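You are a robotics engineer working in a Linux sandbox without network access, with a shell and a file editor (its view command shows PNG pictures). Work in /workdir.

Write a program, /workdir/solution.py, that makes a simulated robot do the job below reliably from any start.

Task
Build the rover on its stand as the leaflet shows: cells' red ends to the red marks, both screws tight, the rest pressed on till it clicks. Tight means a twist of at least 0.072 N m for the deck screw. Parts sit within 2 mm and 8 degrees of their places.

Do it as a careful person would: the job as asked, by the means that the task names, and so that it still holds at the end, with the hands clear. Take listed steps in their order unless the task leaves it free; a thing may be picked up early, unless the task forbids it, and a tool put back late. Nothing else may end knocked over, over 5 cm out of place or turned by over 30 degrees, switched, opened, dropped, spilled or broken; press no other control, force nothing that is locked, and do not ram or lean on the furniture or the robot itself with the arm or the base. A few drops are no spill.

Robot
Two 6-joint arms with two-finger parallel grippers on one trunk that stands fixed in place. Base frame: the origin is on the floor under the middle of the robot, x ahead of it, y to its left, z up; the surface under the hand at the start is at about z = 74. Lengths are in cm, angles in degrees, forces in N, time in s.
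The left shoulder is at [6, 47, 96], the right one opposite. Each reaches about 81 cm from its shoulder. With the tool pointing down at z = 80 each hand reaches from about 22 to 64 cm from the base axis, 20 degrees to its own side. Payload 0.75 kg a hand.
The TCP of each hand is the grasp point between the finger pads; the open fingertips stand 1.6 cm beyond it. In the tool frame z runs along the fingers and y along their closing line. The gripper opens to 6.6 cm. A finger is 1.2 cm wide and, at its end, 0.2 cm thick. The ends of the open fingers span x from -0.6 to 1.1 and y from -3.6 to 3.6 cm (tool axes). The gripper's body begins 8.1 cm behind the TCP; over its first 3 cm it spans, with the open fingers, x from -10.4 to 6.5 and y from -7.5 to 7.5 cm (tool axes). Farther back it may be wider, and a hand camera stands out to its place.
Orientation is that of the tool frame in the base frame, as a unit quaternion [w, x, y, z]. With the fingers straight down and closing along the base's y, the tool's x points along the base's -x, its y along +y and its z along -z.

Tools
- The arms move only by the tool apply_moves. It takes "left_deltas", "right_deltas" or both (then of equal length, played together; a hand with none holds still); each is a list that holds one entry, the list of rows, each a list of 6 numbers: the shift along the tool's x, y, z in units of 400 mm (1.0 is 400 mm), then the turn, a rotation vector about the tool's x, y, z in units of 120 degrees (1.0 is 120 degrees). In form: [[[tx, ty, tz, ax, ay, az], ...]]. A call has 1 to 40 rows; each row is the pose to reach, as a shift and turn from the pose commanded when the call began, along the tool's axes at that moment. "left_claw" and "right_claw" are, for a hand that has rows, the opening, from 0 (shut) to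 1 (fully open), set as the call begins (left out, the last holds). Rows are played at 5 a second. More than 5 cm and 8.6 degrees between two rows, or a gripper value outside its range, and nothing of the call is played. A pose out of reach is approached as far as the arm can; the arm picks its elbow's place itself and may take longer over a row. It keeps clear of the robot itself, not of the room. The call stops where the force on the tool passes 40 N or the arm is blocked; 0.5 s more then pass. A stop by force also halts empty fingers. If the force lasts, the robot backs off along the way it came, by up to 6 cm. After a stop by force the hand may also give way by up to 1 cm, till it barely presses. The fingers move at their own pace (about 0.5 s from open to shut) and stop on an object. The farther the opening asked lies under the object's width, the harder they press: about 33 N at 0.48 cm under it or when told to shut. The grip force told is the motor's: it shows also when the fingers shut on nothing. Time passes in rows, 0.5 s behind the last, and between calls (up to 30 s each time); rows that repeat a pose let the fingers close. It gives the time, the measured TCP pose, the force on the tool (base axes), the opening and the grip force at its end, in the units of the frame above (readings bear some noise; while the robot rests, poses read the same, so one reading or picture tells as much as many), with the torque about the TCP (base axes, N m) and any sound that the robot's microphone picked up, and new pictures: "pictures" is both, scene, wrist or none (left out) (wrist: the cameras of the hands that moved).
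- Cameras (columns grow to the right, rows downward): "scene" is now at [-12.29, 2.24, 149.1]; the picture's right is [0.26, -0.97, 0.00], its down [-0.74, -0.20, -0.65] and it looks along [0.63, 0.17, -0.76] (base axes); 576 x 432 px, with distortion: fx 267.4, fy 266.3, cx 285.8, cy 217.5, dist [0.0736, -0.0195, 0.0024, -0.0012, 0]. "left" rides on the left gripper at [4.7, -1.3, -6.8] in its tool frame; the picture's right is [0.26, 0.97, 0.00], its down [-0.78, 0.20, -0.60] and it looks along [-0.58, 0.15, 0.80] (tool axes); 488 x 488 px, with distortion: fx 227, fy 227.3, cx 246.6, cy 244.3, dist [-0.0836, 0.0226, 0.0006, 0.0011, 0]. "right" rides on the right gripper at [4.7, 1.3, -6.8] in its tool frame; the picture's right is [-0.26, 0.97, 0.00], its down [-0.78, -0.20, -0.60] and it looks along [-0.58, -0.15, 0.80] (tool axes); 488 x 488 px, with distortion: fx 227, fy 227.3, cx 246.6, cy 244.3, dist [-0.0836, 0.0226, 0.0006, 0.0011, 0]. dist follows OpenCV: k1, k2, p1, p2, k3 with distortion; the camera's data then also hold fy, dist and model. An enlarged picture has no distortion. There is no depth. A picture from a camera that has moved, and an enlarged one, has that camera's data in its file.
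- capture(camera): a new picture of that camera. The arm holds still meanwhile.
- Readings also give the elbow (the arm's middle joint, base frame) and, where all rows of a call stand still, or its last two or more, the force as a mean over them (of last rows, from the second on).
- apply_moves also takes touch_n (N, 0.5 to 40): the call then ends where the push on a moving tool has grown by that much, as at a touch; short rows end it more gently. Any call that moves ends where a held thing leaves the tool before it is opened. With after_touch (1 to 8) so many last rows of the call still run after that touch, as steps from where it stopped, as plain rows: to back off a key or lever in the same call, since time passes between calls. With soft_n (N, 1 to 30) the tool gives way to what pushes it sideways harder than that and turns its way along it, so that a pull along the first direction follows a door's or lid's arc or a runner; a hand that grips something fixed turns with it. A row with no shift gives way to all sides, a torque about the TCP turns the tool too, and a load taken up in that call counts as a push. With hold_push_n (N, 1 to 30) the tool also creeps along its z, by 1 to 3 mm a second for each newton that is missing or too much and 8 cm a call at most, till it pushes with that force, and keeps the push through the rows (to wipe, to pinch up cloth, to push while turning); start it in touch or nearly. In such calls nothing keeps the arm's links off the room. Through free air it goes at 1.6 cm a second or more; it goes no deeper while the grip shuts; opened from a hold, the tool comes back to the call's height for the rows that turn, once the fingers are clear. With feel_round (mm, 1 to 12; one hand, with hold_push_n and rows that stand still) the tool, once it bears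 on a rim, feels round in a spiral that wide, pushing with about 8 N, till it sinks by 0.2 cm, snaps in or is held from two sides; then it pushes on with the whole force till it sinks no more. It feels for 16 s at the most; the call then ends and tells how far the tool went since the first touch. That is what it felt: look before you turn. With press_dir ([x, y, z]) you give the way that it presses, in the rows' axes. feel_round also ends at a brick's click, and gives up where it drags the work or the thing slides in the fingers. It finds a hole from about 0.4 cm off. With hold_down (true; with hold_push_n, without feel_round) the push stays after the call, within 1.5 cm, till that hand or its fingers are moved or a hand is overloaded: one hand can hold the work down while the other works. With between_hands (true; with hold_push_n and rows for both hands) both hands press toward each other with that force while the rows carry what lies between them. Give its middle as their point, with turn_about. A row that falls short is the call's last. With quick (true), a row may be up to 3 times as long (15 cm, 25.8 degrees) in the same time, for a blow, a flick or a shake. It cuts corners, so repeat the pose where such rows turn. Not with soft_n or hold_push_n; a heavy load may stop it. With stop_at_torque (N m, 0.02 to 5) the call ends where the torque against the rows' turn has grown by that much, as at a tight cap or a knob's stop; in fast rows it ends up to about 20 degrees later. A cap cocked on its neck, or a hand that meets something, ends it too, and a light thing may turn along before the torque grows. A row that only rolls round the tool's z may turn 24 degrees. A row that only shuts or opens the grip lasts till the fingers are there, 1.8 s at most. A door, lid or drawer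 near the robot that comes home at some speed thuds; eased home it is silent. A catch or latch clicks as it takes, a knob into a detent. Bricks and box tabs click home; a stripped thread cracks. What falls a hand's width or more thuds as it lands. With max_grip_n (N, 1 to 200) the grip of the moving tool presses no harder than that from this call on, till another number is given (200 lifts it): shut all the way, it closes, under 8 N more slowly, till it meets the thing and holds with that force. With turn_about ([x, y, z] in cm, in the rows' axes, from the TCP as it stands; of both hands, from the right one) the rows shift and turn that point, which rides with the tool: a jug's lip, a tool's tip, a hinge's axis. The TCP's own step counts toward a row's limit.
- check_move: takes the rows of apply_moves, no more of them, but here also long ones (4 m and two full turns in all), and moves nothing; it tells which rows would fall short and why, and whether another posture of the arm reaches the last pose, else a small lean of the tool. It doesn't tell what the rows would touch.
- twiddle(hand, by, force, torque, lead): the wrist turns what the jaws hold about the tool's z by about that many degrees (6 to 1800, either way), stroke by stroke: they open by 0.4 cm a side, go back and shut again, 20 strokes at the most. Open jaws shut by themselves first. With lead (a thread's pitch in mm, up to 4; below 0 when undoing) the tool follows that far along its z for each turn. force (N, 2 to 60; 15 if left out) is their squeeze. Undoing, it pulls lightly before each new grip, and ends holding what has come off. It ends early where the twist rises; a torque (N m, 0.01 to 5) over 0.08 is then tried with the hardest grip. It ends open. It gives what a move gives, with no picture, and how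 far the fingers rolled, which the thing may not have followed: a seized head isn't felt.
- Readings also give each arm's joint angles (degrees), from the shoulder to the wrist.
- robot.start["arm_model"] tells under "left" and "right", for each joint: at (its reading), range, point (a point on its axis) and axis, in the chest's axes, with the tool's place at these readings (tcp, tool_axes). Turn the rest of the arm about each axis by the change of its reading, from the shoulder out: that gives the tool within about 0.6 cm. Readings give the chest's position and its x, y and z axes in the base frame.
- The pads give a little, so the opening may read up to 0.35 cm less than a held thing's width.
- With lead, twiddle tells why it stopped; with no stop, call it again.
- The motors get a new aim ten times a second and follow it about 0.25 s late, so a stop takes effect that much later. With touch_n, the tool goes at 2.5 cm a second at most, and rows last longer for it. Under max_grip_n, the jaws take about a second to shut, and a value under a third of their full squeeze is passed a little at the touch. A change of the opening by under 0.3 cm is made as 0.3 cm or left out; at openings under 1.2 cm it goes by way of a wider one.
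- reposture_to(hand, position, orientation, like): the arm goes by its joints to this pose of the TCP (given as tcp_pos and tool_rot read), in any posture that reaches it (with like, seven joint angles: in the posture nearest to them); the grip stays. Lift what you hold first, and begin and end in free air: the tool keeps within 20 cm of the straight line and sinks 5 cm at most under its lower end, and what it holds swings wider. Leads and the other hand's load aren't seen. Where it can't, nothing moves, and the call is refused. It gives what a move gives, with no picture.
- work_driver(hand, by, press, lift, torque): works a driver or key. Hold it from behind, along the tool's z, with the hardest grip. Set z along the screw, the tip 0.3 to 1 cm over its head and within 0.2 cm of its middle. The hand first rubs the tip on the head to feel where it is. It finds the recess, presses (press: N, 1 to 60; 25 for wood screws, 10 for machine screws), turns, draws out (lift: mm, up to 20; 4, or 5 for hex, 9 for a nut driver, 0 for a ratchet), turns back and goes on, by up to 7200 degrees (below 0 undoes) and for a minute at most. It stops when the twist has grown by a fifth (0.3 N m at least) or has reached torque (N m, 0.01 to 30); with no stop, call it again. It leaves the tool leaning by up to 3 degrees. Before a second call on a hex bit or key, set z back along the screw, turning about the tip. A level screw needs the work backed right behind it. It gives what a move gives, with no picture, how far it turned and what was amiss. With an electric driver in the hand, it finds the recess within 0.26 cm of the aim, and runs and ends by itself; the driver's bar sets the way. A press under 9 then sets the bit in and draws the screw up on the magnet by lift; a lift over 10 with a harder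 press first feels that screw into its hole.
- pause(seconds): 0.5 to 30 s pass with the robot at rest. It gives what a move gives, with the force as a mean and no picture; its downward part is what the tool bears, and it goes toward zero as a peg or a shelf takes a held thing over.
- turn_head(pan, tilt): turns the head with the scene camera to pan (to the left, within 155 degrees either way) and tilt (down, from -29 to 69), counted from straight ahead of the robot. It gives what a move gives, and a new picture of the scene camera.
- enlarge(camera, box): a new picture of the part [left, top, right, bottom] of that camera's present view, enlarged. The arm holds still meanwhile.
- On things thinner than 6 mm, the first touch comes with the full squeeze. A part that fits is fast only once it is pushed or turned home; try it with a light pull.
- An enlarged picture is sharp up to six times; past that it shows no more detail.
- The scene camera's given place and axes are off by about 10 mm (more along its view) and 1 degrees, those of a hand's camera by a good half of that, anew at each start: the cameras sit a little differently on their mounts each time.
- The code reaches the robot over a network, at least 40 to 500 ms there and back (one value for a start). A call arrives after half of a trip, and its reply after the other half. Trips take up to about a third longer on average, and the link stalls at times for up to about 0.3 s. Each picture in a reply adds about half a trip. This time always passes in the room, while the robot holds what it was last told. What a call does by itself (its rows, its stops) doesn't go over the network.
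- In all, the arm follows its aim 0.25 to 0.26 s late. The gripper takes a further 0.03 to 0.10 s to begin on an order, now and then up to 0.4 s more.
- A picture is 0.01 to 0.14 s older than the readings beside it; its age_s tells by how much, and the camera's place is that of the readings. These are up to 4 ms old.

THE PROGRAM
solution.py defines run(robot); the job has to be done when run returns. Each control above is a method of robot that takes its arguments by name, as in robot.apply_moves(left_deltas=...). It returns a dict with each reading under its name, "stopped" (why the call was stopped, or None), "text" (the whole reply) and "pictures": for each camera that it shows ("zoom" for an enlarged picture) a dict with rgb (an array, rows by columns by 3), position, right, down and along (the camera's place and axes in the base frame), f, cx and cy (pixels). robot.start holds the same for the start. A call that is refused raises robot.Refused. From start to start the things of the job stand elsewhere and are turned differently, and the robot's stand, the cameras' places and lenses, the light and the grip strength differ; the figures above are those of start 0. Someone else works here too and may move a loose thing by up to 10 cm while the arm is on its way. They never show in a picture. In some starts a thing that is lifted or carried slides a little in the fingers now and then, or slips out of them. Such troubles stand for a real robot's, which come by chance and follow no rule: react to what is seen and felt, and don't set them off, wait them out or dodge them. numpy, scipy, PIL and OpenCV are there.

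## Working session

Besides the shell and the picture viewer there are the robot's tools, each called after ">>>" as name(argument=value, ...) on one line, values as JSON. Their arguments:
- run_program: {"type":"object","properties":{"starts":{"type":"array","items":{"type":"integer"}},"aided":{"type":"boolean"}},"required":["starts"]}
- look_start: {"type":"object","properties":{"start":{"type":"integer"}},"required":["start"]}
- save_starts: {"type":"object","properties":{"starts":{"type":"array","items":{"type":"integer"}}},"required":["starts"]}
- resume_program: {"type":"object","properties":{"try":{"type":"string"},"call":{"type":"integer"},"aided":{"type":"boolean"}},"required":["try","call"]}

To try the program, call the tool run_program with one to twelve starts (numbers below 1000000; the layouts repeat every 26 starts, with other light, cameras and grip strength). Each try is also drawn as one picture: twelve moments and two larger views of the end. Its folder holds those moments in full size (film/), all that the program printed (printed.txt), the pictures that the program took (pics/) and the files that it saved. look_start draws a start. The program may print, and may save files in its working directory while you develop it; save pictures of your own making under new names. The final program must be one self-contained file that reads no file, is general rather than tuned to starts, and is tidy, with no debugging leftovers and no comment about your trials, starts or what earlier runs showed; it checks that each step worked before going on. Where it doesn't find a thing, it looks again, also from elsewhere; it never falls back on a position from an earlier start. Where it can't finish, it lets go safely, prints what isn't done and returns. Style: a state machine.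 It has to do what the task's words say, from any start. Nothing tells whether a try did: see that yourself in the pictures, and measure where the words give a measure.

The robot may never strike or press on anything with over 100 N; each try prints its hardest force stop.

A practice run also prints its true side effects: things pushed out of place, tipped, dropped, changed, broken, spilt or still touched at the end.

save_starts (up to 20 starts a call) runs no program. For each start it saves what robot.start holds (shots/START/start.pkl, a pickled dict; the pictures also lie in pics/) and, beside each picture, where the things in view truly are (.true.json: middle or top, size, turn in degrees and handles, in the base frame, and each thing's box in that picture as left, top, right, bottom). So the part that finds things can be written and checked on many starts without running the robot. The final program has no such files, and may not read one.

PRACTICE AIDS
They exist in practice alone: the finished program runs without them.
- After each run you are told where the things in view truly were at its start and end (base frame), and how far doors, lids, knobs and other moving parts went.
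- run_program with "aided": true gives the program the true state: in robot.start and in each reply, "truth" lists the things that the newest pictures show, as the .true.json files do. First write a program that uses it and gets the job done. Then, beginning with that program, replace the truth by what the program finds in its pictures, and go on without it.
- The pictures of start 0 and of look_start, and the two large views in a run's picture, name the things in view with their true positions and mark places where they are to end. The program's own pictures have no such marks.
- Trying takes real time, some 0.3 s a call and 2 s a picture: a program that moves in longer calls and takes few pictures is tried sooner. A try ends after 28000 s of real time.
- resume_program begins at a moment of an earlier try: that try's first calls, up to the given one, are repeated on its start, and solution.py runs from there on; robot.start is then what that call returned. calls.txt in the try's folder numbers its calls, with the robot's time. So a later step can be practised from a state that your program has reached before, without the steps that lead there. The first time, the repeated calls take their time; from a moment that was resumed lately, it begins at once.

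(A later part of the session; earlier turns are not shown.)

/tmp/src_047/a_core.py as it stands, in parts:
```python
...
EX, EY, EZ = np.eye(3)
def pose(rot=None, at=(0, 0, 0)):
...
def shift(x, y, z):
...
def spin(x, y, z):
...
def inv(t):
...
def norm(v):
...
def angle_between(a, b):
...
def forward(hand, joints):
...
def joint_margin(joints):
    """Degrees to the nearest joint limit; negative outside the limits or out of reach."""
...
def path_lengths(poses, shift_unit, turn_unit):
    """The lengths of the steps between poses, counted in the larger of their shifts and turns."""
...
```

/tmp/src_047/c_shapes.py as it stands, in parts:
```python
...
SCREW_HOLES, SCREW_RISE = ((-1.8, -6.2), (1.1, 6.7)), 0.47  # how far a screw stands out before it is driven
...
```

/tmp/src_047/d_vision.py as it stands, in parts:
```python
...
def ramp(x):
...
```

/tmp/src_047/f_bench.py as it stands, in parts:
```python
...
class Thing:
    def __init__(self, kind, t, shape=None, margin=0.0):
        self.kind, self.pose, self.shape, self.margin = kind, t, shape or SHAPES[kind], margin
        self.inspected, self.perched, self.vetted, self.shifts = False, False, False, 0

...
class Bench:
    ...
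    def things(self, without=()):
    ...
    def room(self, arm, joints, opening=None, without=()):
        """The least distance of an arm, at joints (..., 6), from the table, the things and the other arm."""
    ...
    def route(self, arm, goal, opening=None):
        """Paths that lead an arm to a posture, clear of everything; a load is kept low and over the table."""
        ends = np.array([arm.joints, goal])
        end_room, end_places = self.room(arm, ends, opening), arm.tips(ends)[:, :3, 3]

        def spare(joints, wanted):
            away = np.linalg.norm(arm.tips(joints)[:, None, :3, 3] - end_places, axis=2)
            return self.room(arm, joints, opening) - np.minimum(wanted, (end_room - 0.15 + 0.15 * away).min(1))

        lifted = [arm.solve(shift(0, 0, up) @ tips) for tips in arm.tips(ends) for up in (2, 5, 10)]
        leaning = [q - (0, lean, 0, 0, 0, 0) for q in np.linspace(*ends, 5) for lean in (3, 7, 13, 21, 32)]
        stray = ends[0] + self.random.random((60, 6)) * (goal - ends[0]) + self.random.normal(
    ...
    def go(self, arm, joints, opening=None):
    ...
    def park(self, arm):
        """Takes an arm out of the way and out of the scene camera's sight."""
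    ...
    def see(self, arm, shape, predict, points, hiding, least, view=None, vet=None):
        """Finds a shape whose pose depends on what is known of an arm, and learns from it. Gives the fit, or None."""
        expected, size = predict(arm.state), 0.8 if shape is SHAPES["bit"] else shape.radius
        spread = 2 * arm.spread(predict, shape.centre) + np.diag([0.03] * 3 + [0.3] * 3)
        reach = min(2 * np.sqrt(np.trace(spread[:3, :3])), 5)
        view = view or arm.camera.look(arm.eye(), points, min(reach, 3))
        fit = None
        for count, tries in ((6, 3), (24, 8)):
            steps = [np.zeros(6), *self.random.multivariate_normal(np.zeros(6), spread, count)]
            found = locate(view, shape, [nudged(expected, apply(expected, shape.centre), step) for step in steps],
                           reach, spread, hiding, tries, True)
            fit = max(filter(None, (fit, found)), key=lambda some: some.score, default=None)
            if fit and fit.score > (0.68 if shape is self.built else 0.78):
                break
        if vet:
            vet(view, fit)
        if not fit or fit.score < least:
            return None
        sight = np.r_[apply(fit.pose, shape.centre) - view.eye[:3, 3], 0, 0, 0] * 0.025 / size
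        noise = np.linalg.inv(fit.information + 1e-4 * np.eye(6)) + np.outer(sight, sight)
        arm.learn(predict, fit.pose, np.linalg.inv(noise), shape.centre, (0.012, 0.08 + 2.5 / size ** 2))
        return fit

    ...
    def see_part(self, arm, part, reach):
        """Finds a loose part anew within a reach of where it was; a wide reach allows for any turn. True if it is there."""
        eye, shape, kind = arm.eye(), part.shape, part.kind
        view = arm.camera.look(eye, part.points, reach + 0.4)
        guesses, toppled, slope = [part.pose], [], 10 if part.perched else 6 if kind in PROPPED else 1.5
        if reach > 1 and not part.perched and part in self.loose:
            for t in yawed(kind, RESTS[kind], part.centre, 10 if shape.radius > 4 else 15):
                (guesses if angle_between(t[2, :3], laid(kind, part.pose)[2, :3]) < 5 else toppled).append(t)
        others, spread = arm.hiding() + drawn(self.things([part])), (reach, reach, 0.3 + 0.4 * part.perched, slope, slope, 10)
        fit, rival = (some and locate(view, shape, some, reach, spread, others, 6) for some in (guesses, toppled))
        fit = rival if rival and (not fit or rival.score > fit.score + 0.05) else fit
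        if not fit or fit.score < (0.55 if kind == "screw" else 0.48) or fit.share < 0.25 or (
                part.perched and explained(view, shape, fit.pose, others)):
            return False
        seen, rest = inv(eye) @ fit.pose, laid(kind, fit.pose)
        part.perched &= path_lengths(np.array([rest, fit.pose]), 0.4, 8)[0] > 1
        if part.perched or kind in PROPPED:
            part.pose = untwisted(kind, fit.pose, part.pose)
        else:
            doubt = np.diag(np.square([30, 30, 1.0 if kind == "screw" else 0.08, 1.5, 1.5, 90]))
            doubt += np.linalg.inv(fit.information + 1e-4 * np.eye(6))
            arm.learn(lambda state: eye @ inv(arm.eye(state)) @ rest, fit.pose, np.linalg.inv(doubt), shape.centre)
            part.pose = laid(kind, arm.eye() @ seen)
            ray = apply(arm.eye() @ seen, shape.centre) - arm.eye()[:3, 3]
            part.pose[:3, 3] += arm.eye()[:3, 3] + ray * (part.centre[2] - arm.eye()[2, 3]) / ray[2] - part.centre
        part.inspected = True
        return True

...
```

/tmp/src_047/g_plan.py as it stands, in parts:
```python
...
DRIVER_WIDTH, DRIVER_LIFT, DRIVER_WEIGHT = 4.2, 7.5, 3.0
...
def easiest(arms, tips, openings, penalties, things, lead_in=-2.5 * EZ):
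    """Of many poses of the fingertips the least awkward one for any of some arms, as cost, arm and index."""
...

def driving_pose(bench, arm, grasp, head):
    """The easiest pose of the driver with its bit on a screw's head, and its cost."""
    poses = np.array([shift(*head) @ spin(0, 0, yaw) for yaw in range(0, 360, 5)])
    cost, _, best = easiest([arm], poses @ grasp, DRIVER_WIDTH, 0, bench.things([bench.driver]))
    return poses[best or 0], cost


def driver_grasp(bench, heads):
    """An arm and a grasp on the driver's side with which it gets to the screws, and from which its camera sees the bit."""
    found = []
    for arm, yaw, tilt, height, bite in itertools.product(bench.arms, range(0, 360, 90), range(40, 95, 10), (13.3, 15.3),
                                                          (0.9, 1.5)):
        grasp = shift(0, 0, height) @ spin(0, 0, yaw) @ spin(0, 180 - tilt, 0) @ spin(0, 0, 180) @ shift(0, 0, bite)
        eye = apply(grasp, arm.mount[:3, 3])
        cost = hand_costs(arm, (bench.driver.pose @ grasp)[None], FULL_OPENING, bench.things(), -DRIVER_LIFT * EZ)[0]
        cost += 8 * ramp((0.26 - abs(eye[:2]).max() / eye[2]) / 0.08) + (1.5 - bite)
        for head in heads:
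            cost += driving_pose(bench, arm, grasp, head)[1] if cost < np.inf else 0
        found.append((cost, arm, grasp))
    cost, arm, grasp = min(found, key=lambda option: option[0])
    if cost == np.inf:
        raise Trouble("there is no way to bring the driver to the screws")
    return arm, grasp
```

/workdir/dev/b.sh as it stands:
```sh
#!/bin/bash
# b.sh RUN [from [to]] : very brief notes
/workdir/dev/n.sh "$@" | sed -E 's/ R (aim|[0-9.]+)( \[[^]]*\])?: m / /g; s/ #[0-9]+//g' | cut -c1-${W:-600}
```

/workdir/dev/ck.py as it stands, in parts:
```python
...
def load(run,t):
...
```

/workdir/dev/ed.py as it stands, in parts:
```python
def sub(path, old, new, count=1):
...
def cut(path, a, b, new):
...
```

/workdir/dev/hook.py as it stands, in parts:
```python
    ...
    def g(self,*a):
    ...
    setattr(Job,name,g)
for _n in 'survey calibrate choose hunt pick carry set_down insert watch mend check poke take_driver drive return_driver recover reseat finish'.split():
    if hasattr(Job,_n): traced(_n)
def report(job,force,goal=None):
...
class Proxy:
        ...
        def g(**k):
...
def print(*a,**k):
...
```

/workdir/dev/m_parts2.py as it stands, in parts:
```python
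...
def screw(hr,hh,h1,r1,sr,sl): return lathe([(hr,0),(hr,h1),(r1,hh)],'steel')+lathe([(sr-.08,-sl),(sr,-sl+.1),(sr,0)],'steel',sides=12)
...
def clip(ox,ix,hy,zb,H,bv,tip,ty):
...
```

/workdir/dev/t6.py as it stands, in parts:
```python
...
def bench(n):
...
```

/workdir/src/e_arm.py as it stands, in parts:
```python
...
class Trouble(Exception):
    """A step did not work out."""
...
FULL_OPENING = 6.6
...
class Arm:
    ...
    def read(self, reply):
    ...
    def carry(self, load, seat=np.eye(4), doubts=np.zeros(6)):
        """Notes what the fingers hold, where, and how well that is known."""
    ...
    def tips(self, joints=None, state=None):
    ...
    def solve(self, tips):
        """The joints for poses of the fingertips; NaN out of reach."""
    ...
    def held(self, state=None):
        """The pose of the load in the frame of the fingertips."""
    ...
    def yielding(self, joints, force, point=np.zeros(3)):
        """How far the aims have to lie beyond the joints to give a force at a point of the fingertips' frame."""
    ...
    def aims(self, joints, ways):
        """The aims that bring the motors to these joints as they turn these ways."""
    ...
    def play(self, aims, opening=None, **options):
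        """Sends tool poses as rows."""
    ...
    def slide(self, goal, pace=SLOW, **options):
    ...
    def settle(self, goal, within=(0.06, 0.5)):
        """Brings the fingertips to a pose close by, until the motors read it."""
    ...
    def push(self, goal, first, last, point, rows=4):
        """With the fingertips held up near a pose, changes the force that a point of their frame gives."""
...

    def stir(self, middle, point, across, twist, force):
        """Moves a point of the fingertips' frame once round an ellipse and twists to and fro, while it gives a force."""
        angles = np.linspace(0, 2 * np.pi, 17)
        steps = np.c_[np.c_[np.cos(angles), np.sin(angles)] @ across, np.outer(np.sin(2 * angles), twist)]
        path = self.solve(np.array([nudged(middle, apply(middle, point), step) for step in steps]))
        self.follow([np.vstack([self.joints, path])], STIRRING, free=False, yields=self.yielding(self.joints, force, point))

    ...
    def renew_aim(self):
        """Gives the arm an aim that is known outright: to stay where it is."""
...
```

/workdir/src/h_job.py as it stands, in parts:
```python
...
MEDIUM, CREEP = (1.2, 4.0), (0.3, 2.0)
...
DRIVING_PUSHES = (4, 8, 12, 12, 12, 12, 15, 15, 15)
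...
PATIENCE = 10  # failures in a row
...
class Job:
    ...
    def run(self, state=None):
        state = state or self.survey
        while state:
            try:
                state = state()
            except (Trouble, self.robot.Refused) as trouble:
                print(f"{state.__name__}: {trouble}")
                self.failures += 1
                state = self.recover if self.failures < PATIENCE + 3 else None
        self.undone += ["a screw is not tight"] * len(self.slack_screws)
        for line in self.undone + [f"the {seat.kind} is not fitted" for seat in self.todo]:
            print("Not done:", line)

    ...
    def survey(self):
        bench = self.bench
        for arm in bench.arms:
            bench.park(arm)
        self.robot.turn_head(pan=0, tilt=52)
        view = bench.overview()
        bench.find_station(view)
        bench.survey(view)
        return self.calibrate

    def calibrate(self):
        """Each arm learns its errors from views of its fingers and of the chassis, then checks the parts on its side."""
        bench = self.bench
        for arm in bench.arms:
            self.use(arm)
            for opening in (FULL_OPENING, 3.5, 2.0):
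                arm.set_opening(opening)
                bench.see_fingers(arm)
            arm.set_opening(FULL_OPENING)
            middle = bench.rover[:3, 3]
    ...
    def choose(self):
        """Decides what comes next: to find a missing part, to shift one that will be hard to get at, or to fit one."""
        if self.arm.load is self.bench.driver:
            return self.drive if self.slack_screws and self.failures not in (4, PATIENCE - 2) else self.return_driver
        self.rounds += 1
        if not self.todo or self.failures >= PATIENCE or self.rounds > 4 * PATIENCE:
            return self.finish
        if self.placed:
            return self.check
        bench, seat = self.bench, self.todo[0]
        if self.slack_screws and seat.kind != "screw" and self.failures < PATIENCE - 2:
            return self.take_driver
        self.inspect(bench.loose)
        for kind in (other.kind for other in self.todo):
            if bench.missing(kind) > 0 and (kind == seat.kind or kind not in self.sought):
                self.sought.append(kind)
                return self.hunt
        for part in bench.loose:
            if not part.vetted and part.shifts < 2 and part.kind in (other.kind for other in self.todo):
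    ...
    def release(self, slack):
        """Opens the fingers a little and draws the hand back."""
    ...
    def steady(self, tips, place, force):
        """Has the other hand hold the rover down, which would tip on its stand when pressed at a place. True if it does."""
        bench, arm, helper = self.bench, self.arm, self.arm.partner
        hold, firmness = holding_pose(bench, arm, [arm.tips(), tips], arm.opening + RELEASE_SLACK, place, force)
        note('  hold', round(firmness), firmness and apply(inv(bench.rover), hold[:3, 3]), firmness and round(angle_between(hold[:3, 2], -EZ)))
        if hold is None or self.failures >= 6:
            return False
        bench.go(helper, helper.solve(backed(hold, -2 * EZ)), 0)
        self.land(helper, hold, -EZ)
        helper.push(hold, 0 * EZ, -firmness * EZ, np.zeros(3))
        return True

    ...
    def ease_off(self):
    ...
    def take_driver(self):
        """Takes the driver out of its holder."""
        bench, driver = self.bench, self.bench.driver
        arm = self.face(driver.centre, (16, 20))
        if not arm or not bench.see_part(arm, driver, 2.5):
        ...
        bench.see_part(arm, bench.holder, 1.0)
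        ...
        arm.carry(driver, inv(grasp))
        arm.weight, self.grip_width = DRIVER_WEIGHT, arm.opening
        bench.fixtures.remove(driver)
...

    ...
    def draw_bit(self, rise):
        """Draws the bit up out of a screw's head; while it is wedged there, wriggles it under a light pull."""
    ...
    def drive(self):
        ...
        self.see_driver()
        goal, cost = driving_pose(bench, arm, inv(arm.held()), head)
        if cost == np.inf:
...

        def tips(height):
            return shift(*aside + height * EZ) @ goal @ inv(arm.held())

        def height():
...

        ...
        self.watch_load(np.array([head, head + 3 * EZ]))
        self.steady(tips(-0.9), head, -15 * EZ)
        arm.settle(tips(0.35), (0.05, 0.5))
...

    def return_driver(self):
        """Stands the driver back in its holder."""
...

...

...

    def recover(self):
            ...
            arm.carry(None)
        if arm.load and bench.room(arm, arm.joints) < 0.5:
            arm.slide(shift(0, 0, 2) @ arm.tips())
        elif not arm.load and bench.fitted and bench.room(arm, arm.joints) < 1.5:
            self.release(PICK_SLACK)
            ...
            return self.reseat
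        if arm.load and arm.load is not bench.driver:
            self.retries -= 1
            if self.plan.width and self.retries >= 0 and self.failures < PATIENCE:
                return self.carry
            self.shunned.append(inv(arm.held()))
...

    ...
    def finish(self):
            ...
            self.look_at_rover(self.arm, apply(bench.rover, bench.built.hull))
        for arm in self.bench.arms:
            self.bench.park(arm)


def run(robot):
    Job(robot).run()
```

```bash
cd /workdir && sed -n 283,368p runs/047_start4*/notes.txt | cut -c1-140
```

```text
   #155 screw 0.47 sh1.00 [-0.62 -0.03 -0.51  2.41  0.11  0.53] n25 r0.9 1.7s
   #156 screw 0.32 sh0.69 [ -0.64  -0.08   1.56  -1.1  -18.42  -2.69] n7 r2.6 1.0s
   #157 screw 0.32 sh0.71 [ -0.63  -0.1    1.56  -0.03 -17.63  -2.57] n25 r2.6 1.7s
watch t1150 w619 screw
   #158 built 0.50 sh0.40 [-0.08  0.01 -0.02  0.13 -0.03  0.5 ] n7 r0.8 0.4s
   #159 built 0.50 sh0.40 [-0.08  0.02 -0.02  0.18 -0.01  0.63] n25 r0.8 1.1s
   #160 built 0.50 sh0.40 [-0.08  0.02 -0.03  0.18  0.01  0.62] n9 r0.8 0.6s
   #161 built 0.51 sh0.39 [-0.08  0.02 -0.02  0.17 -0.01  0.6 ] n45 r2.4 1.0s
   #162 built 0.48 sh0.95 [-0.03 -0.06 -0.01  0.06 -0.14  0.23] n7 r0.8 0.4s
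   #163 built 0.49 sh0.95 [-0.03 -0.07 -0.01  0.05 -0.13  0.22] n25 r0.8 1.0s
   #164 built 0.49 sh0.95 [-0.04 -0.06 -0.01  0.08 -0.13  0.27] n9 r0.8 0.7s
   #165 built 0.49 sh0.95 [-0.04 -0.06 -0.01  0.08 -0.13  0.27] n45 r2.4 0.9s
  !! Trouble("the rover can't be made out")
recover t1158 w629 screw
carry t1166 w631 screw
   #166 screw 0.66 sh0.87 [ 0.06  0.24 -0.93 -1.07 -0.87 -0.41] n7 r0.9 0.6s
   #167 screw 0.66 sh0.89 [ 0.12  0.28 -0.96  2.46 -7.6  -0.6 ] n25 r0.9 1.4s
   #168 screw 0.36 sh0.81 [ 0.47  0.56  0.51  1.31 -2.74  0.23] n7 r0.9 0.5s
   #169 screw 0.36 sh0.78 [ 0.42  0.39  0.47  3.05 -8.56  0.04] n25 r0.9 1.6s
   #170 screw 0.38 sh0.87 [ -0.01   0.     2.72   0.22 -14.81  -2.97] n7 r2.9 0.6s
   #171 screw 0.38 sh0.87 [ -0.01   0.     2.72   0.22 -14.81  -2.97] n25 r2.9 1.7s
watch t1171 w642 screw
   #172 built 0.58 sh0.35 [-0.1   0.01 -0.04  0.09 -0.02  0.24] n7 r0.9 0.4s
   #173 built 0.58 sh0.35 [-0.1   0.01 -0.04  0.09 -0.02  0.23] n25 r0.9 0.9s
   #174 screw 0.47 sh1.00 [ 0.58  0.29  0.11  2.03 -3.9  -0.27] n7 r0.9 0.6s
   #175 screw 0.49 sh1.00 [  0.39   0.32   0.07   9.38 -11.31   1.38] n25 r0.9 1.6s
   #176 screw 0.25 sh0.57 [ 0.32  0.36  2.11 -9.24 17.55 -1.74] n7 r2.9 0.6s
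   #177 screw 0.31 sh0.90 [  0.38   0.19   3.04  11.92 -12.57   4.91] n25 r2.9 1.5s
   #178 built 0.82 sh0.72 [-0.01  0.05  0.03  0.04  0.07  0.18] n7 r0.8 0.4s
   #179 built 0.86 sh0.14 [-0.    0.02  0.02 -0.06  0.1   0.15] n7 r0.6 0.3s
   #180 screw 0.67 sh0.61 [-0.82 -0.78  0.47 -0.31  3.05 -4.17] n7 r2.9 0.6s
   #181 screw 0.70 sh0.61 [-0.83 -0.79  0.46 -0.11  3.04  3.28] n25 r2.9 1.7s
  watch 1 [ 0.39 -0.44  0.76 -2.52 -1.88  0.3 ] [-0.63  0.59  0.5 ]
   #182 built 0.70 sh0.86 [-0.02  0.04 -0.02  0.13  0.13 -0.13] n7 r0.8 0.3s
   #183 built 0.75 sh0.41 [-0.03  0.04 -0.    0.11  0.15 -0.19] n7 r0.6 0.3s
   #184 screw 0.77 sh0.15 [ 0.06  0.16  0.24  2.93 -2.3   3.74] n7 r1.1 0.5s
   #185 screw 0.78 sh0.16 [ 0.06  0.17  0.24  2.43 -2.25 -0.46] n25 r1.1 0.9s
  watch 2 [-0.13  0.15  0.12  0.65 -0.22  0.37] [-0.6  -0.59  0.54]
insert t1209 w670 screw
   #186 built 0.58 sh0.95 [ 0.06 -0.01  0.02  0.1  -0.12  0.22] n7 r0.7 0.3s
   #187 built 0.57 sh0.95 [ 0.06 -0.01  0.02  0.08 -0.11  0.21] n25 r0.7 1.0s
  hold 15 [ 0.  -0.2  4. ] 0
   #188 built 0.83 sh0.91 [ 0.03 -0.09  0.01  0.12 -0.04 -0.11] n7 r0.8 0.3s
   #189 built 0.43 sh0.39 [-0.02  0.03 -0.04 -0.03  0.05  0.  ] n7 r0.7 0.5s
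   #190 built 0.43 sh0.39 [-0.02  0.03 -0.04 -0.02  0.05  0.01] n25 r0.7 1.2s
   #191 built 0.43 sh0.39 [-0.02  0.03 -0.04 -0.02  0.05 -0.07] n9 r0.8 0.7s
   #192 built 0.43 sh0.39 [-0.02  0.03 -0.04 -0.01  0.06 -0.08] n45 r2.4 1.2s
   #193 built 0.53 sh0.93 [ 0.    0.13  0.17  0.3  -0.13  0.06] n7 r0.7 0.4s
   #194 built 0.53 sh0.93 [ 0.    0.13  0.17  0.3  -0.12  0.05] n25 r0.7 1.1s
   #195 built 0.53 sh0.93 [ 0.    0.13  0.17  0.3  -0.12  0.04] n9 r0.8 0.4s
   #196 built 0.53 sh0.93 [ 0.    0.13  0.17  0.29 -0.11  0.05] n45 r2.4 0.6s
  !! Trouble("the rover can't be made out")
recover t1231 w696 screw
set_down t1248 w705 screw
   #197 screw 0.60 sh1.00 [ -0.07  -0.95  -0.93   6.11   3.36 165.38] n2 r1.5 0.3s
   #198 screw 0.89 sh1.00 [ -0.03  -0.38   0.    -0.67   0.18 169.76] n25 r1.5 0.7s
CK call 537
choose t1264 w713 screw
pick t1264 w719 screw right cost 6.7 direct True screw tilt 41>40 w0.9 at [ 34. -15.  74.]
   #199 screw 0.79 sh1.00 [ 0.2  -0.08 -0.05 -2.   -0.25  0.22] n1 r0.8 0.1s
   #200 screw 0.78 sh1.00 [-0.05 -0.01 -0.11 -1.98  0.39 -0.06] n1 r0.8 0.1s
  touch 0.02
   #201 screw 0.57 sh1.00 [-0.04  0.13 -1.07  4.49 -0.21 -3.71] n1 r0.5 0.2s
  off [-0.08 -0.13  0.05]
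carry t1297 w732 screw
   #202 screw 0.91 sh0.88 [-0.03  0.25 -0.09 -2.43  0.23  0.53] n7 r0.9 0.5s
   #203 screw 0.85 sh0.88 [ 0.01  0.01 -0.02  0.9  -1.22 -1.1 ] n7 r0.9 0.4s
insert t1306 w738 screw
   #204 built 0.75 sh0.96 [-0.02  0.02  0.05  0.04 -0.13 -0.04] n7 r0.9 0.4s
  hold 14 [-3.97 -0.74  0.32] 40
   #205 built 0.86 sh0.81 [-0.01  0.08  0.04  0.03 -0.07  0.16] n7 r0.7 0.2s
   #206 built 0.73 sh0.19 [ 0.02 -0.   -0.05  0.08  0.13 -0.2 ] n7 r0.7 0.5s
 R aim [0 0 0]: m [-11  -2 125] 0.3 F [-4 -4  0]  #206
 R 0.35: m [2 2 9] 0.4 F [-4 -7  2]  #206
 R 0: m [-14   3  17] 0.1 F [0 0 3]  #206
check t1348 w771 screw
   #207 built 0.77 sh0.19 [ 0.05  0.04  0.02 -0.02  0.01 -0.33] n7 r0.7 0.3s
   #208 screw 0.89 sh0.83 [-0.02 -0.02 -0.05 -0.25  0.02  1.61] n1 r0.7 0.1s
  check (np.float64(0.89), array([ 0.02, -0.02, -0.05, -0.03, -0.25,  1.61]))
CK call 575
choose t1358 w776 screw
pick t1358 w777 screw right cost 16.0 direct False screw tilt 31>50 w0.9 at [60. -7. 74.]
   #209 screw -1.00 sh0.00 [0. 0. 0. 0. 0. 0.] n1 r0.8 0.0s
  !! Trouble('the screw is not where it was')
recover t1365 w780 screw
CK call 580
```

```bash
cd /workdir && cat > /tmp/p1.py <<'EOF'
exec(open('/workdir/dev/ed.py').read())
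cut('src/g_plan.py','def driving_pose(','def driver_grasp(','''def driving_pose(bench, arm, grasp, head, start):
    """The easiest pose of the driver with its bit on a screw's head for an arm that comes from some joints, and its cost.

    The wrist should not swing the driver about on the way, and the elbow should stay bent."""
    poses = np.array([shift(*head) @ spin(0, 0, yaw) for yaw in range(0, 360, 5)])
    joints = np.nan_to_num(arm.solve(poses @ grasp))
    penalties = (abs(joints - start)[:, 3:].max(1) / 70) ** 2 + 2 * ramp((65 - joints[:, 2]) / 30) ** 2
    cost, _, best = easiest([arm], poses @ grasp, DRIVER_WIDTH, penalties, bench.things([bench.driver]))
    return poses[best or 0], cost


''')
sub('src/g_plan.py','''        for head in heads:
            cost += driving_pose(bench, arm, grasp, head)[1] if cost < np.inf else 0
''','''        driver = bench.driver.pose
        for head in heads:
            if cost < np.inf:
                driver, more = driving_pose(bench, arm, grasp, head, arm.solve(driver @ grasp))
                cost += more
''')
sub('src/f_bench.py','if reach > 1 and not part.perched and part in self.loose:','if reach > 1 and not part.perched:')
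sub('src/f_bench.py','''        if not fit or fit.score < least:
            return None
        sight =''','''        if fit and shape is self.built and fit.share > 0.3 and path_lengths(np.array([expected, fit.pose]), 0.22, 0.8)[0] < 1:
            least -= 0.14
        if not fit or fit.score < least:
            return None
        sight =''')
sub('src/e_arm.py','''    def stir(self''','''    def bear_down(self, goal, force):
        """Presses the fingertips down near a pose, and leaves it to the joints' friction to keep part of that up."""
        self.push(goal, 0 * EZ, -force * EZ, np.zeros(3))
        joints = self.solve(goal)
        self.play(forward(self.hand, self.aims(joints, np.zeros(6)) + self.yielding(joints, -force * EZ))[None])

    def stir(self''')
sub('src/h_job.py','helper.push(hold, 0 * EZ, -firmness * EZ, np.zeros(3))','helper.bear_down(hold, firmness)')
sub('src/h_job.py','''        if self.arm.load is self.bench.driver:
            return self.drive if self.slack_screws and self.failures not in (4, PATIENCE - 2) else self.return_driver
        self.rounds += 1
        if not self.todo or self.failures >= PATIENCE or self.rounds > 4 * PATIENCE:
            return self.finish
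''','''        self.rounds += 1
        hopeless = self.failures >= PATIENCE or self.rounds > 4 * PATIENCE
        if self.arm.load is self.bench.driver:
            return self.drive if self.slack_screws and self.retries >= 0 and not hopeless else self.return_driver
        if hopeless or not self.todo:
            return self.finish
''')
sub('src/h_job.py','arm.weight, self.grip_width = DRIVER_WEIGHT, arm.opening','arm.weight, self.grip_width, self.retries = DRIVER_WEIGHT, arm.opening, 2')
cut('src/h_job.py','''        goal, cost = driving_pose(bench, arm, inv(arm.held()), head)''','''        def tips(height):''','''        goal, cost = driving_pose(bench, arm, inv(arm.held()), head, arm.joints)
        if cost == np.inf:
            self.retries = 0
            raise Trouble("the driver, as it is held, can't be brought to the screw")

''')
cut('src/h_job.py','''        self.steady(tips(-0.9), head, -15 * EZ)''','''    def return_driver''','''        self.steady(tips(-0.9), head, -13 * EZ)
        arm.settle(tips(0.35), (0.05, 0.5))
        arm.heard = ""
        try:
            arm.slide(tips(-0.6 if screw.driven else -0.2), CREEP, free=False)
            for before, force in zip((0,) + DRIVING_PUSHES, DRIVING_PUSHES):
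                clicked = "click" in arm.heard
                arm.push(tips(np.clip(height(), -1.0, 0)), -before * EZ, -force * EZ, arm.held()[:3, 3])
                report(self, force, goal)
                if clicked:
                    break
        finally:
            screw.driven |= height() < -0.5
            if "click" in arm.heard and height() < -0.1:
                screw.pose = shift(0, 0, -SCREW_RISE) @ screw.pose
                self.slack_screws.remove(screw)
                self.failures, self.retries = 0, 2
        self.draw_bit(1.3 - height())
        self.ease_off()
        if screw in self.slack_screws:
            raise Trouble("the driver has not tightened the screw")
        return self.choose

''')
sub('src/f_bench.py','self.inspected, self.perched, self.vetted, self.shifts = False, False, False, 0','self.inspected, self.perched, self.vetted, self.driven, self.shifts = False, False, False, False, 0')
sub('src/h_job.py','''        if arm.load and bench.room(arm, arm.joints) < 0.5:
            arm.slide(shift(0, 0, 2) @ arm.tips())
''','''        if arm.load is bench.driver and norm((arm.tips() @ arm.held() - bench.rover)[:3, 3]) < 9:
            self.draw_bit(2.2)
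        elif arm.load and bench.room(arm, arm.joints) < 0.5:
            arm.slide(shift(0, 0, 2) @ arm.tips())
''')
sub('src/h_job.py','''        if arm.load and arm.load is not bench.driver:
            self.retries -= 1
''','''        self.retries -= 1
        if arm.load and arm.load is not bench.driver:
''')
EOF
python3 /tmp/p1.py && cat dev/ed.py && sed -i 's/t.__dict__.setdefault(.vetted.,False);/t.__dict__.setdefault("vetted",False); t.__dict__.setdefault("driven",False);/' dev/hook.py && cat > dev/t44.py <<'EOF'
exec(open('/workdir/dev/ck.py').read())
for run in sys.argv[1:]:
    ts=[float(l.split()[1][1:]) for l in open(glob.glob(f'/workdir/runs/{run}*/notes.txt')[0]) if l.startswith('take_driver')]
    if not ts: continue
    j=load(run,ts[min(1,len(ts)-1)] if run=='047_start4' else ts[0]); b=j.bench; heads=[s.pose[:3,3] for s in j.slack_screws]; t0=time.time()
    arm,grasp=driver_grasp(b,heads); d=b.driver.pose; q=arm.solve(d@grasp); print(run,arm.hand,'tilt',round(angle_between((d@grasp)[:3,2],-EZ)),d[:2,3].round(),q.round(),f'{time.time()-t0:.0f}s')
    arm.joints=arm.solve(shift(0,0,7.5)@d@grasp); arm.carry(b.driver,inv(grasp)); b.fixtures.remove(b.driver); arm.opening=4.2; arm.partner.parked=True
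    for h in heads+[None]:
        if h is None: g,c=shift(0,0,6.6)@d,0
        else: g,c=driving_pose(b,arm,grasp,h+.41*EZ,arm.joints)
        q=arm.solve(shift(0,0,1.3)@g@grasp); rows=np.vstack(b.route(arm,q,4.2)); tl=[angle_between(t[:3,2],EZ) for t in arm.tips(rows)@arm.held()]
        print('   ',round(c,1),q.round(),'max tilt',round(max(tl)),'min J3',rows[:,2].min().round()); arm.joints=q
EOF
python3 dev/t44.py 047_start4 047_start5 047_start6 047_start7 041_start0
```

```text
def sub(path, old, new, count=1):
    path='/workdir/'+path; s=open(path).read(); assert old in s, (path, old); open(path,'w').write(s.replace(old,new,count))
def cut(path, a, b, new):
    path='/workdir/'+path; s=open(path).read(); i=s.index(a); j=s.index(b,i) if b else len(s); open(path,'w').write(s[:i]+new+s[j:])
047_start4 right tilt 68 [ 53. -17.] [10. 53. 64. 67. 91. 58.] 3s
    1.3 [50. 48. 59. 82. 35. 91.] max tilt 6 min J3 59.0
    1.5 [ 44.  56.  43.  65.  24. 114.] max tilt 1 min J3 43.0
    0 [10. 46. 62. 67. 96. 66.] max tilt 10 min J3 43.0
047_start5 right tilt 70 [ 56. -51.] [-23.  29. 119. 108.  55.  35.] 4s
    0.5 [ 18.   4. 135.  97.  56.  46.] max tilt 7 min J3 118.0
    0.5 [ 11.  17. 115.  94.  53.  54.] max tilt 3 min J3 115.0
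    0 [-23.  17. 117.  98.  52.  51.] max tilt 3 min J3 115.0
047_start6 right tilt 70 [ 47. -23.] [  51.   26.  124. -104.   61.  -36.] 3s
    0.6 [ 73.  36.  81. -94.  38. -76.] max tilt 3 min J3 81.0
    0.5 [ 60.  43.  69. -88.  30. -86.] max tilt 0 min J3 69.0
    0 [ 51.  13. 122. -95.  59. -53.] max tilt 3 min J3 69.0
047_start7 right tilt 70 [ 47. -23.] [ 54.  36. 102. -74.  72. -44.] 4s
    0.6 [ 79.  44.  65. -76.  57. -78.] max tilt 3 min J3 65.0
    0.5 [ 64.  44.  65. -80.  38. -82.] max tilt 0 min J3 63.0
    0 [ 54.  26. 101. -72.  75. -55.] max tilt 4 min J3 65.0
041_start0 right tilt 70 [ 41. -22.] [  53.   22.  133. -124.   54.  -19.] 4s
    0.6 [  74.   37.   79. -101.   22.  -66.] max tilt 2 min J3 79.0
    0.5 [ 63.  44.  68. -88.  21. -81.] max tilt 0 min J3 68.0
    0 [  53.    8.  132. -112.   46.  -37.] max tilt 2 min J3 68.0
```

```bash
cd /workdir && cat > /tmp/p2.py <<'EOF'
exec(open('/workdir/dev/ed.py').read())
sub('src/h_job.py','''            except (Trouble, self.robot.Refused) as trouble:
                print(f"{state.__name__}: {trouble}")
                self.failures += 1
                state = self.recover if self.failures < PATIENCE + 3 else None
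''','''            except (Trouble, self.robot.Refused, ValueError, IndexError) as trouble:
                print(f"{state.__name__}: {trouble}")
                self.failures += 1
                state = self.recover if self.failures < PATIENCE + 3 else self.abandon if self.failures < PATIENCE + 5 else None
''')
sub('src/h_job.py','''        for arm in self.bench.arms:
            self.bench.park(arm)


def run''','''        for arm in bench.arms:
            bench.park(arm)

    def abandon(self):
        """The last resort: lowers the load onto whatever lies below it, and lets go."""
        arm = self.arm
        if arm.load:
            arm.renew_aim()
            below = np.array([shift(0, 0, -drop) @ arm.tips() for drop in np.arange(0, 50, 0.2)])
            joints = arm.solve(below)
            free = (joint_margin(joints) > 0) & (self.bench.room(arm, np.nan_to_num(joints)) > 0)
            arm.slide(below[free.argmin()], MEDIUM, free=False)
            self.release(FULL_OPENING)
        return self.finish


def run''')
sub('src/f_bench.py','''        ends = np.array([arm.joints, goal])
''','''        if joint_margin(goal) < -2:
            raise Trouble(f"the {arm.hand} arm can't reach")
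        ends = np.array([arm.joints, goal])
''')
EOF
python3 /tmp/p2.py; sed -n '/^def joint_margin/,/^$/p' src/b_geom.py; sed -i "s/reseat finish'/reseat finish abandon'/" dev/hook.py; dev/mk.sh hook
```

```text
3032 solution.py
```

```bash
cd /workdir && grep -n -A4 "^def joint_margin" src/*.py | cut -c1-200
```

```text
src/a_core.py:150:def joint_margin(joints):
src/a_core.py-151-    """Degrees to the nearest joint limit; negative outside the limits or out of reach."""
src/a_core.py-152-    return np.nan_to_num(np.minimum(joints - JOINT_LOW, JOINT_HIGH - joints), nan=-99.0).min(-1)
src/a_core.py-153-
src/a_core.py-154-
```

>>> run_program(starts=[8,9,10,11])

```text
start 8: the program ran to its end; ended at 1095 s after 514 calls; force stops 2, the hardest at 40 N; side effects: none; picture: runs/048_start8/film.png
truly, at the start (base frame, cm): gear motor middle [43.9, 18.7, 75.1], turned -172.0 degrees; gear motor middle [35.4, -8.6, 75.1], turned -157.0 degrees; battery cell middle [35.2, 8.7, 74.9], turned 64.0 degrees; battery cell middle [65.8, 40.6, 74.9], turned -94.0 degrees; rover deck middle [45.5, -18.7, 76.0], turned -98.0 degrees; motor clip middle [34.9, 20.1, 74.6], turned -33.0 degrees; motor clip middle [46.5, -31.9, 74.6], turned 133.0 degrees; front bumper middle [56.4, 33.1, 74.8], turned -156.0 degrees; deck screw middle [31.8, -32.6, 74.4], turned -156.0 degrees; deck screw middle [51.0, -5.7, 74.4], turned 153.0 degrees; rover controller middle [62.8, 19.5, 74.8], turned -162.0 degrees; motor shield middle [34.2, 42.4, 74.9], turned 39.0 degrees; sonar sensor middle [53.0, 16.5, 74.7], turned 15.0 degrees; lamp dome middle [46.9, 13.0, 74.6], turned 39.0 degrees; lamp dome middle [34.9, -23.5, 74.6], turned -129.0 degrees; rover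 antenna middle [58.2, 42.2, 74.8], turned -38.0 degrees
truly, at the end (base frame, cm): gear motor middle [51.4, 8.3, 78.1], turned -178.0 degrees; gear motor middle [51.8, -0.2, 78.4], turned -178.0 degrees; battery cell middle [46.7, 3.9, 78.0], turned 92.0 degrees; battery cell middle [43.5, 3.8, 77.9], turned -88.0 degrees; rover deck middle [45.5, -18.7, 76.0], turned -98.0 degrees; motor clip middle [49.7, 7.6, 78.3], turned 92.0 degrees; motor clip middle [50.0, 0.4, 78.6], turned 92.0 degrees; front bumper middle [40.2, 3.7, 77.7], turned -96.0 degrees; deck screw middle [31.8, -32.6, 74.4], turned -156.0 degrees; deck screw middle [51.0, -5.7, 74.4], turned 153.0 degrees; rover controller middle [62.8, 19.5, 74.8], turned -162.0 degrees; motor shield middle [34.2, 42.4, 74.9], turned 39.0 degrees; sonar sensor middle [53.0, 16.5, 74.7], turned 15.0 degrees; lamp dome middle [46.9, 13.0, 74.6], turned 39.0 degrees; lamp dome middle [34.9, -23.5, 74.6], turned -129.0 degrees; rover antenna middle [58.2, 42.2, 74.8], turned -38.0 degrees
pick: the motor is not where it was
poke: the bumper has not clicked
pick: the grip on the bumper is 2.52 cm wide, which doesn't fit
pick: the grip on the bumper is 0.0 cm wide, which doesn't fit
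pick: something blocks the right arm
pick: the grip on the bumper is 0.0 cm wide, which doesn't fit
pick: the grip on the bumper is 0.0 cm wide, which doesn't fit
pick: the right arm was stopped: stopped in row 2 (right hand): the fo
pick: the hand can't get at the bumper
pick: the hand can't get at the bumper
pick: the right arm was stopped: stopped in row 8 (right hand): the fo

start 9: the program ran to its end; ended at 1695 s after 764 calls; force stops 0; side effects: none; picture: runs/048_start9/film.png
truly, at the start (base frame, cm): gear motor middle [43.6, 14.9, 75.1], turned 174.0 degrees; gear motor middle [52.7, -5.0, 75.1], turned -178.0 degrees; battery cell middle [49.9, 19.6, 74.9], turned 93.0 degrees; battery cell middle [56.4, 26.1, 74.9], turned 95.0 degrees; rover deck middle [49.5, -18.5, 76.0], turned -91.0 degrees; motor clip middle [34.6, 2.2, 74.6], turned 89.0 degrees; motor clip middle [36.0, -21.8, 74.6], turned 70.0 degrees; front bumper middle [62.0, 2.0, 74.8], turned -93.0 degrees; deck screw middle [36.2, -30.8, 74.4], turned 4.0 degrees; rover controller middle [70.0, 38.9, 74.8], turned 96.0 degrees; motor shield middle [40.9, 38.3, 74.9], turned 69.0 degrees; sonar sensor middle [34.3, 13.5, 74.7], turned 76.0 degrees; lamp dome middle [31.8, -26.3, 74.6], turned -175.0 degrees; lamp dome middle [38.0, -10.3, 74.6], turned -79.0 degrees; rover antenna middle [33.8, 22.4, 74.8], turned 111.0 degrees; rover wheel middle [56.3, 15.6, 77.0], turned 172.0 degrees
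truly, at the end (base frame, cm): gear motor middle [56.7, 43.2, 75.1], turned 47.0 degrees; gear motor middle [51.3, -0.3, 77.9], turned 180.0 degrees; battery cell middle [49.9, 19.6, 74.9], turned 93.0 degrees; battery cell middle [56.4, 26.1, 74.9], turned 95.0 degrees; rover deck middle [49.5, -18.5, 76.0], turned -91.0 degrees; motor clip middle [34.6, 2.2, 74.6], turned 89.0 degrees; motor clip middle [36.0, -21.8, 74.6], turned 70.0 degrees; front bumper middle [35.8, 45.5, 74.8], turned 57.0 degrees; deck screw middle [36.2, -30.8, 74.4], turned 4.0 degrees; rover controller middle [70.0, 38.9, 74.8], turned 96.0 degrees; motor shield middle [40.9, 38.3, 74.9], turned 69.0 degrees; sonar sensor middle [34.3, 13.5, 74.7], turned 76.0 degrees; lamp dome middle [31.8, -26.3, 74.6], turned -175.0 degrees; lamp dome middle [38.0, -10.3, 74.6], turned -79.0 degrees; rover antenna middle [33.8, 22.4, 74.8], turned 111.0 degrees; rover wheel middle [56.3, 15.6, 77.0], turned 172.0 degrees
pick: the motor is not where it was

start 10: the program ran to its end; ended at 2204 s after 1021 calls; force stops 0; side effects: none; picture: runs/048_start10/film.png
truly, at the start (base frame, cm): gear motor middle [40.3, 22.6, 75.1], turned -177.0 degrees; gear motor middle [38.1, -4.0, 75.1], turned 176.0 degrees; battery cell middle [58.1, 40.2, 74.9], turned -160.0 degrees; battery cell middle [29.1, 18.0, 74.9], turned -53.0 degrees; rover deck middle [37.7, -12.4, 76.0], turned -77.0 degrees; motor clip middle [61.3, 28.1, 74.6], turned -83.0 degrees; motor clip middle [59.3, 2.1, 74.6], turned -131.0 degrees; front bumper middle [47.7, 32.4, 74.8], turned -106.0 degrees; deck screw middle [48.7, -16.6, 74.4], turned 0.0 degrees; rover controller middle [33.9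, 44.6, 74.8], turned 7.0 degrees; motor shield middle [54.0, 31.8, 74.9], turned -166.0 degrees; sonar sensor middle [60.2, 17.7, 74.7], turned -93.0 degrees; lamp dome middle [66.6, -14.8, 74.6], turned -151.0 degrees; lamp dome middle [59.2, 10.2, 74.6], turned 156.0 degrees; rover antenna middle [29.3, 30.9, 74.8], turned 15.0 degrees; rover wheel middle [49.7, 21.8, 77.0], turned 170.0 degrees
truly, at the end (base frame, cm): gear motor middle [46.4, 13.3, 77.9], turned 180.0 degrees; gear motor middle [46.4, 4.6, 77.9], turned 180.0 degrees; battery cell middle [38.3, 9.0, 77.7], turned -90.0 degrees; battery cell middle [41.4, 8.9, 77.7], turned 90.0 degrees; rover deck middle [42.7, 8.9, 80.8], turned -90.0 degrees; motor clip middle [44.6, 5.3, 78.2], turned 90.0 degrees; motor clip middle [44.6, 12.5, 78.2], turned 90.0 degrees; front bumper middle [35.6, 9.0, 77.6], turned -90.0 degrees; deck screw middle [36.2, 10.8, 80.4], turned -50.0 degrees; deck screw middle [49.1, 7.8, 80.3], turned -11.0 degrees; rover controller middle [43.3, 8.9, 81.6], turned -90.0 degrees; motor shield middle [43.0, 8.9, 82.7], turned 90.0 degrees; sonar sensor middle [37.4, 9.0, 82.4], turned -90.0 degrees; lamp dome middle [39.4, 11.0, 81.8], turned 131.0 degrees; lamp dome middle [39.3, 7.0, 81.8], turned -145.0 degrees; rover antenna middle [47.5, 8.9, 83.8], turned 70.0 degrees
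pick: the grip on the screw is 0.0 cm wide, which doesn't fit

start 11: the program ran to its end; ended at 3392 s after 1542 calls; force stops 0; side effects: none; picture: runs/048_start11/film.png
truly, at the start (base frame, cm): gear motor middle [35.7, 15.3, 75.1], turned -164.0 degrees; gear motor middle [47.5, -6.0, 75.1], turned -170.0 degrees; battery cell middle [33.8, 28.0, 74.9], turned -117.0 degrees; battery cell middle [62.4, 7.4, 74.9], turned -51.0 degrees; rover deck middle [53.7, -17.2, 76.0], turned -85.0 degrees; motor clip middle [63.6, 30.9, 74.6], turned -101.0 degrees; motor clip middle [55.2, -5.3, 74.6], turned -4.0 degrees; front bumper middle [54.3, 26.5, 74.8], turned -122.0 degrees; deck screw middle [37.3, -27.9, 74.3], turned 75.0 degrees; rover controller middle [36.2, 40.6, 74.8], turned -149.0 degrees; motor shield middle [48.0, 42.7, 74.9], turned -129.0 degrees; sonar sensor middle [49.6, 35.9, 74.7], turned 148.0 degrees; lamp dome middle [51.3, 16.0, 74.6], turned -169.0 degrees; lamp dome middle [56.7, -23.0, 74.6], turned 8.0 degrees; rover antenna middle [55.9, 36.6, 74.8], turned -100.0 degrees; rover wheel middle [57.6, 14.7, 77.0], turned 176.0 degrees
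truly, at the end (base frame, cm): gear motor middle [51.5, 8.2, 77.9], turned 179.0 degrees; gear motor middle [51.4, -0.5, 77.9], turned 179.0 degrees; battery cell middle [46.4, 3.9, 77.7], turned 89.0 degrees; battery cell middle [43.3, 4.0, 77.7], turned -91.0 degrees; rover deck middle [47.7, 4.0, 80.8], turned -91.0 degrees; motor clip middle [49.6, 0.3, 78.2], turned 89.0 degrees; motor clip middle [49.7, 7.5, 78.2], turned 89.0 degrees; front bumper middle [40.6, 4.1, 77.7], turned -91.0 degrees; deck screw middle [41.3, 5.9, 80.4], turned -106.0 degrees; deck screw middle [54.1, 2.8, 80.3], turned -89.0 degrees; rover controller middle [48.3, 4.0, 81.6], turned -91.0 degrees; motor shield middle [48.0, 4.0, 82.7], turned 89.0 degrees; sonar sensor middle [42.4, 4.0, 82.4], turned -91.0 degrees; lamp dome middle [44.4, 6.0, 81.8], turned 75.0 degrees; lamp dome middle [44.3, 2.0, 81.8], turned -52.0 degrees; rover antenna middle [52.5, 3.9, 83.8], turned 63.0 degrees
check: the rover sits askew on its stand
reseat: the rover sits askew on its stand
reseat: the rover sits askew on its stand
reseat: the rover sits askew on its stand
reseat: the rover sits askew on its stand
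reseat: the rover sits askew on its stand
reseat: the rover sits askew on its stand
reseat: the rover sits askew on its stand
poke: the bumper has not clicked
poke: the bumper has not clicked
insert: the rover sits askew on its stand
poke: the bumper has not clicked
insert: the rover sits askew on its stand
reseat: the rover sits askew on its stand
pick: the right arm was stopped: stopped in row 8 (right hand): the he
insert: the rover sits askew on its stand
reseat: the rover sits askew on its stand
pick: the screw is not where it was
insert: the right arm was stopped: stopped in row 7 (right hand): the 
pick: the left arm can't reach
Not done: the bumper has not clicked
```

```bash
cd /workdir; W=900 dev/b.sh 048_start9 | tail -12; tail -20 runs/048_start9/notes.txt | cut -c1-160; cat runs/048_start9/printed.txt | head
```

```text
pick t1282 motor left cost .6 direct False motor tilt 0>0 wNone at [54 43 75];CK593;
pick t1312 motor left cost .6 direct False motor tilt 0>0 wNone at [55 43 75];CK607;
pick t1341 motor left cost .6 direct False motor tilt 0>0 wNone at [55 43 75];CK621;
pick t1374 motor left cost .6 direct False motor tilt 0>0 wNone at [55 43 75];CK635;
pick t1409 motor left cost .6 direct False motor tilt 0>0 wNone at [55 43 75];CK649;
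pick t1439 motor left cost .6 direct False motor tilt 0>0 wNone at [54 43 75];CK665;
pick t1475 motor left cost .6 direct False motor tilt 2>2 wNone at [55 44 75];CK681;
pick t1508 motor left cost .6 direct False motor tilt 0>0 wNone at [55 43 75];CK696;
pick t1540 motor left cost .6 direct False motor tilt 0>0 wNone at [55 43 75];CK713;
pick t1581 motor left cost .6 direct False motor tilt 0>0 wNone at [55 43 75];CK728;
pick t1612 motor left cost .6 direct False motor tilt 0>0 wNone at [55 43 75];CK743;
pick t1644 motor left cost .6 direct False motor tilt 1>1 wNone at [55 42 75];CK761;finish t1686 motor;
CK call 728
choose t1612 w725 motor
pick t1612 w728 motor left cost 0.6 direct False motor tilt 0>0 wNone at [55. 43. 75.]
   #242 motor 0.83 sh0.92 [ 0.04 -0.03 -0.03 -0.7  -0.15 -0.03] n1 r0.8 0.1s
   #243 motor 0.75 sh0.94 [ 0.04  0.02 -0.01 -1.47 -3.06  0.4 ] n1 r0.8 0.1s
set_down t1631 w733 motor
   #244 motor 0.77 sh0.94 [ 0.01 -0.02  0.05  0.46  0.32  0.02] n25 r1.5 0.1s
   #245 motor 0.76 sh1.00 [   0.96    0.99    0.06   -0.07    0.68 -133.38] n48 r1.5 0.1s
CK call 743
choose t1644 w737 motor
pick t1644 w740 motor left cost 0.6 direct False motor tilt 1>1 wNone at [55. 42. 75.]
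   #246 motor 0.72 sh1.00 [ 0.04  0.05 -0.01  0.12 -0.08 -0.1 ] n1 r0.8 0.1s
   #247 motor 0.73 sh1.00 [-0.02 -0.01 -0.    0.14 -0.11 -0.08] n1 r0.8 0.1s
set_down t1673 w748 motor
   #248 motor 0.74 sh1.00 [-0.04 -0.01  0.01  0.05 -0.17 -0.01] n25 r1.5 0.1s
   #249 motor 0.77 sh1.00 [  0.96  -0.96   0.01  -0.19  -0.01 136.41] n48 r1.5 0.1s
CK call 761
choose t1686 w752 motor
finish t1686 w752 motor
   #250 built 0.85 sh0.97 [ 0.05 -0.11  0.04  0.03 -0.27 -0.33] n7 r0.8 0.2s
pick: the motor is not where it was
```

```bash
cd /workdir && W=1300 dev/b.sh 048_start8 | grep -i "bumper" | head -8
```

```text
pick t612 bumper left cost 2.3 bumper tilt 0>0 w2.28 at [57 32 75];insert t642 bumper; hold 19 [3.97 -.86 .32] 40; [2 3 123] .1; [4 6 79] .6; R stir0.07: m [-6 -2 50] .3; [-2 0 53] .3; [-7 -4 3] .4; check ((.77), ([.02, .21, .28, 11.78, .11, -.21]));
poke t674 bumper; hold 19 [3.97 -.86 .32] 40; P 8 [-6 2 -25] ; P 13 [-6 0 -46] ; P 16 [-7 2 -47] ; P 16 [-8 0 -50] ; P 20 [-6 0 -52] ; P 20 [-8 -2 -52] ; P 19.99999999999999 [-8 0 -53] ; P 19.99999999999999 [-8 1 -50] ; P 19.99999999999998 [-7 2 -52] ; P 19.99999999999998 [-11 4 -52] ; !! ('the bumper has not clicked');CK393;
pick t785 bumper right cost 2.1 bumper tilt 15>10 w2.28 at [42 3 78]; !! ("the grip on the bumper is 2.52 cm wide, which doesn't fit");CK407;
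pick t815 bumper right cost 15.1 bumper tilt 35>30 w2.28 at [42 2 76]; !! ("the grip on the bumper is .0 cm wide, which doesn't fit");CK424;
pick t861 bumper right cost 13.6 bumper tilt 43>40 w2.28 at [42 3 75]; !! ('something blocks the right arm');CK438;
pick t886 bumper right cost 22.4 direct False bumper tilt 52>10 w1.4 at [42 2 75]; !! ("the grip on the bumper is .0 cm wide, which doesn't fit");CK451;
pick t920 bumper left cost 15.0 direct False bumper tilt 40>0 w0.625 at [41 3 75]; !! ("the grip on the bumper is .0 cm wide, which doesn't fit");CK469;
pick t963 bumper right cost 3.5 direct False bumper tilt 28>28 wNone at [42 4 75]; > 479 stopped in row 2 (right hand): the force on the tool passed its limit at 40 N (the readings are from after the stop); the c; !! ('the right arm was stopped: stopped in row 2 (right hand): the force on the tool passed its limit at 40 N (the readings are f;CK484;
```

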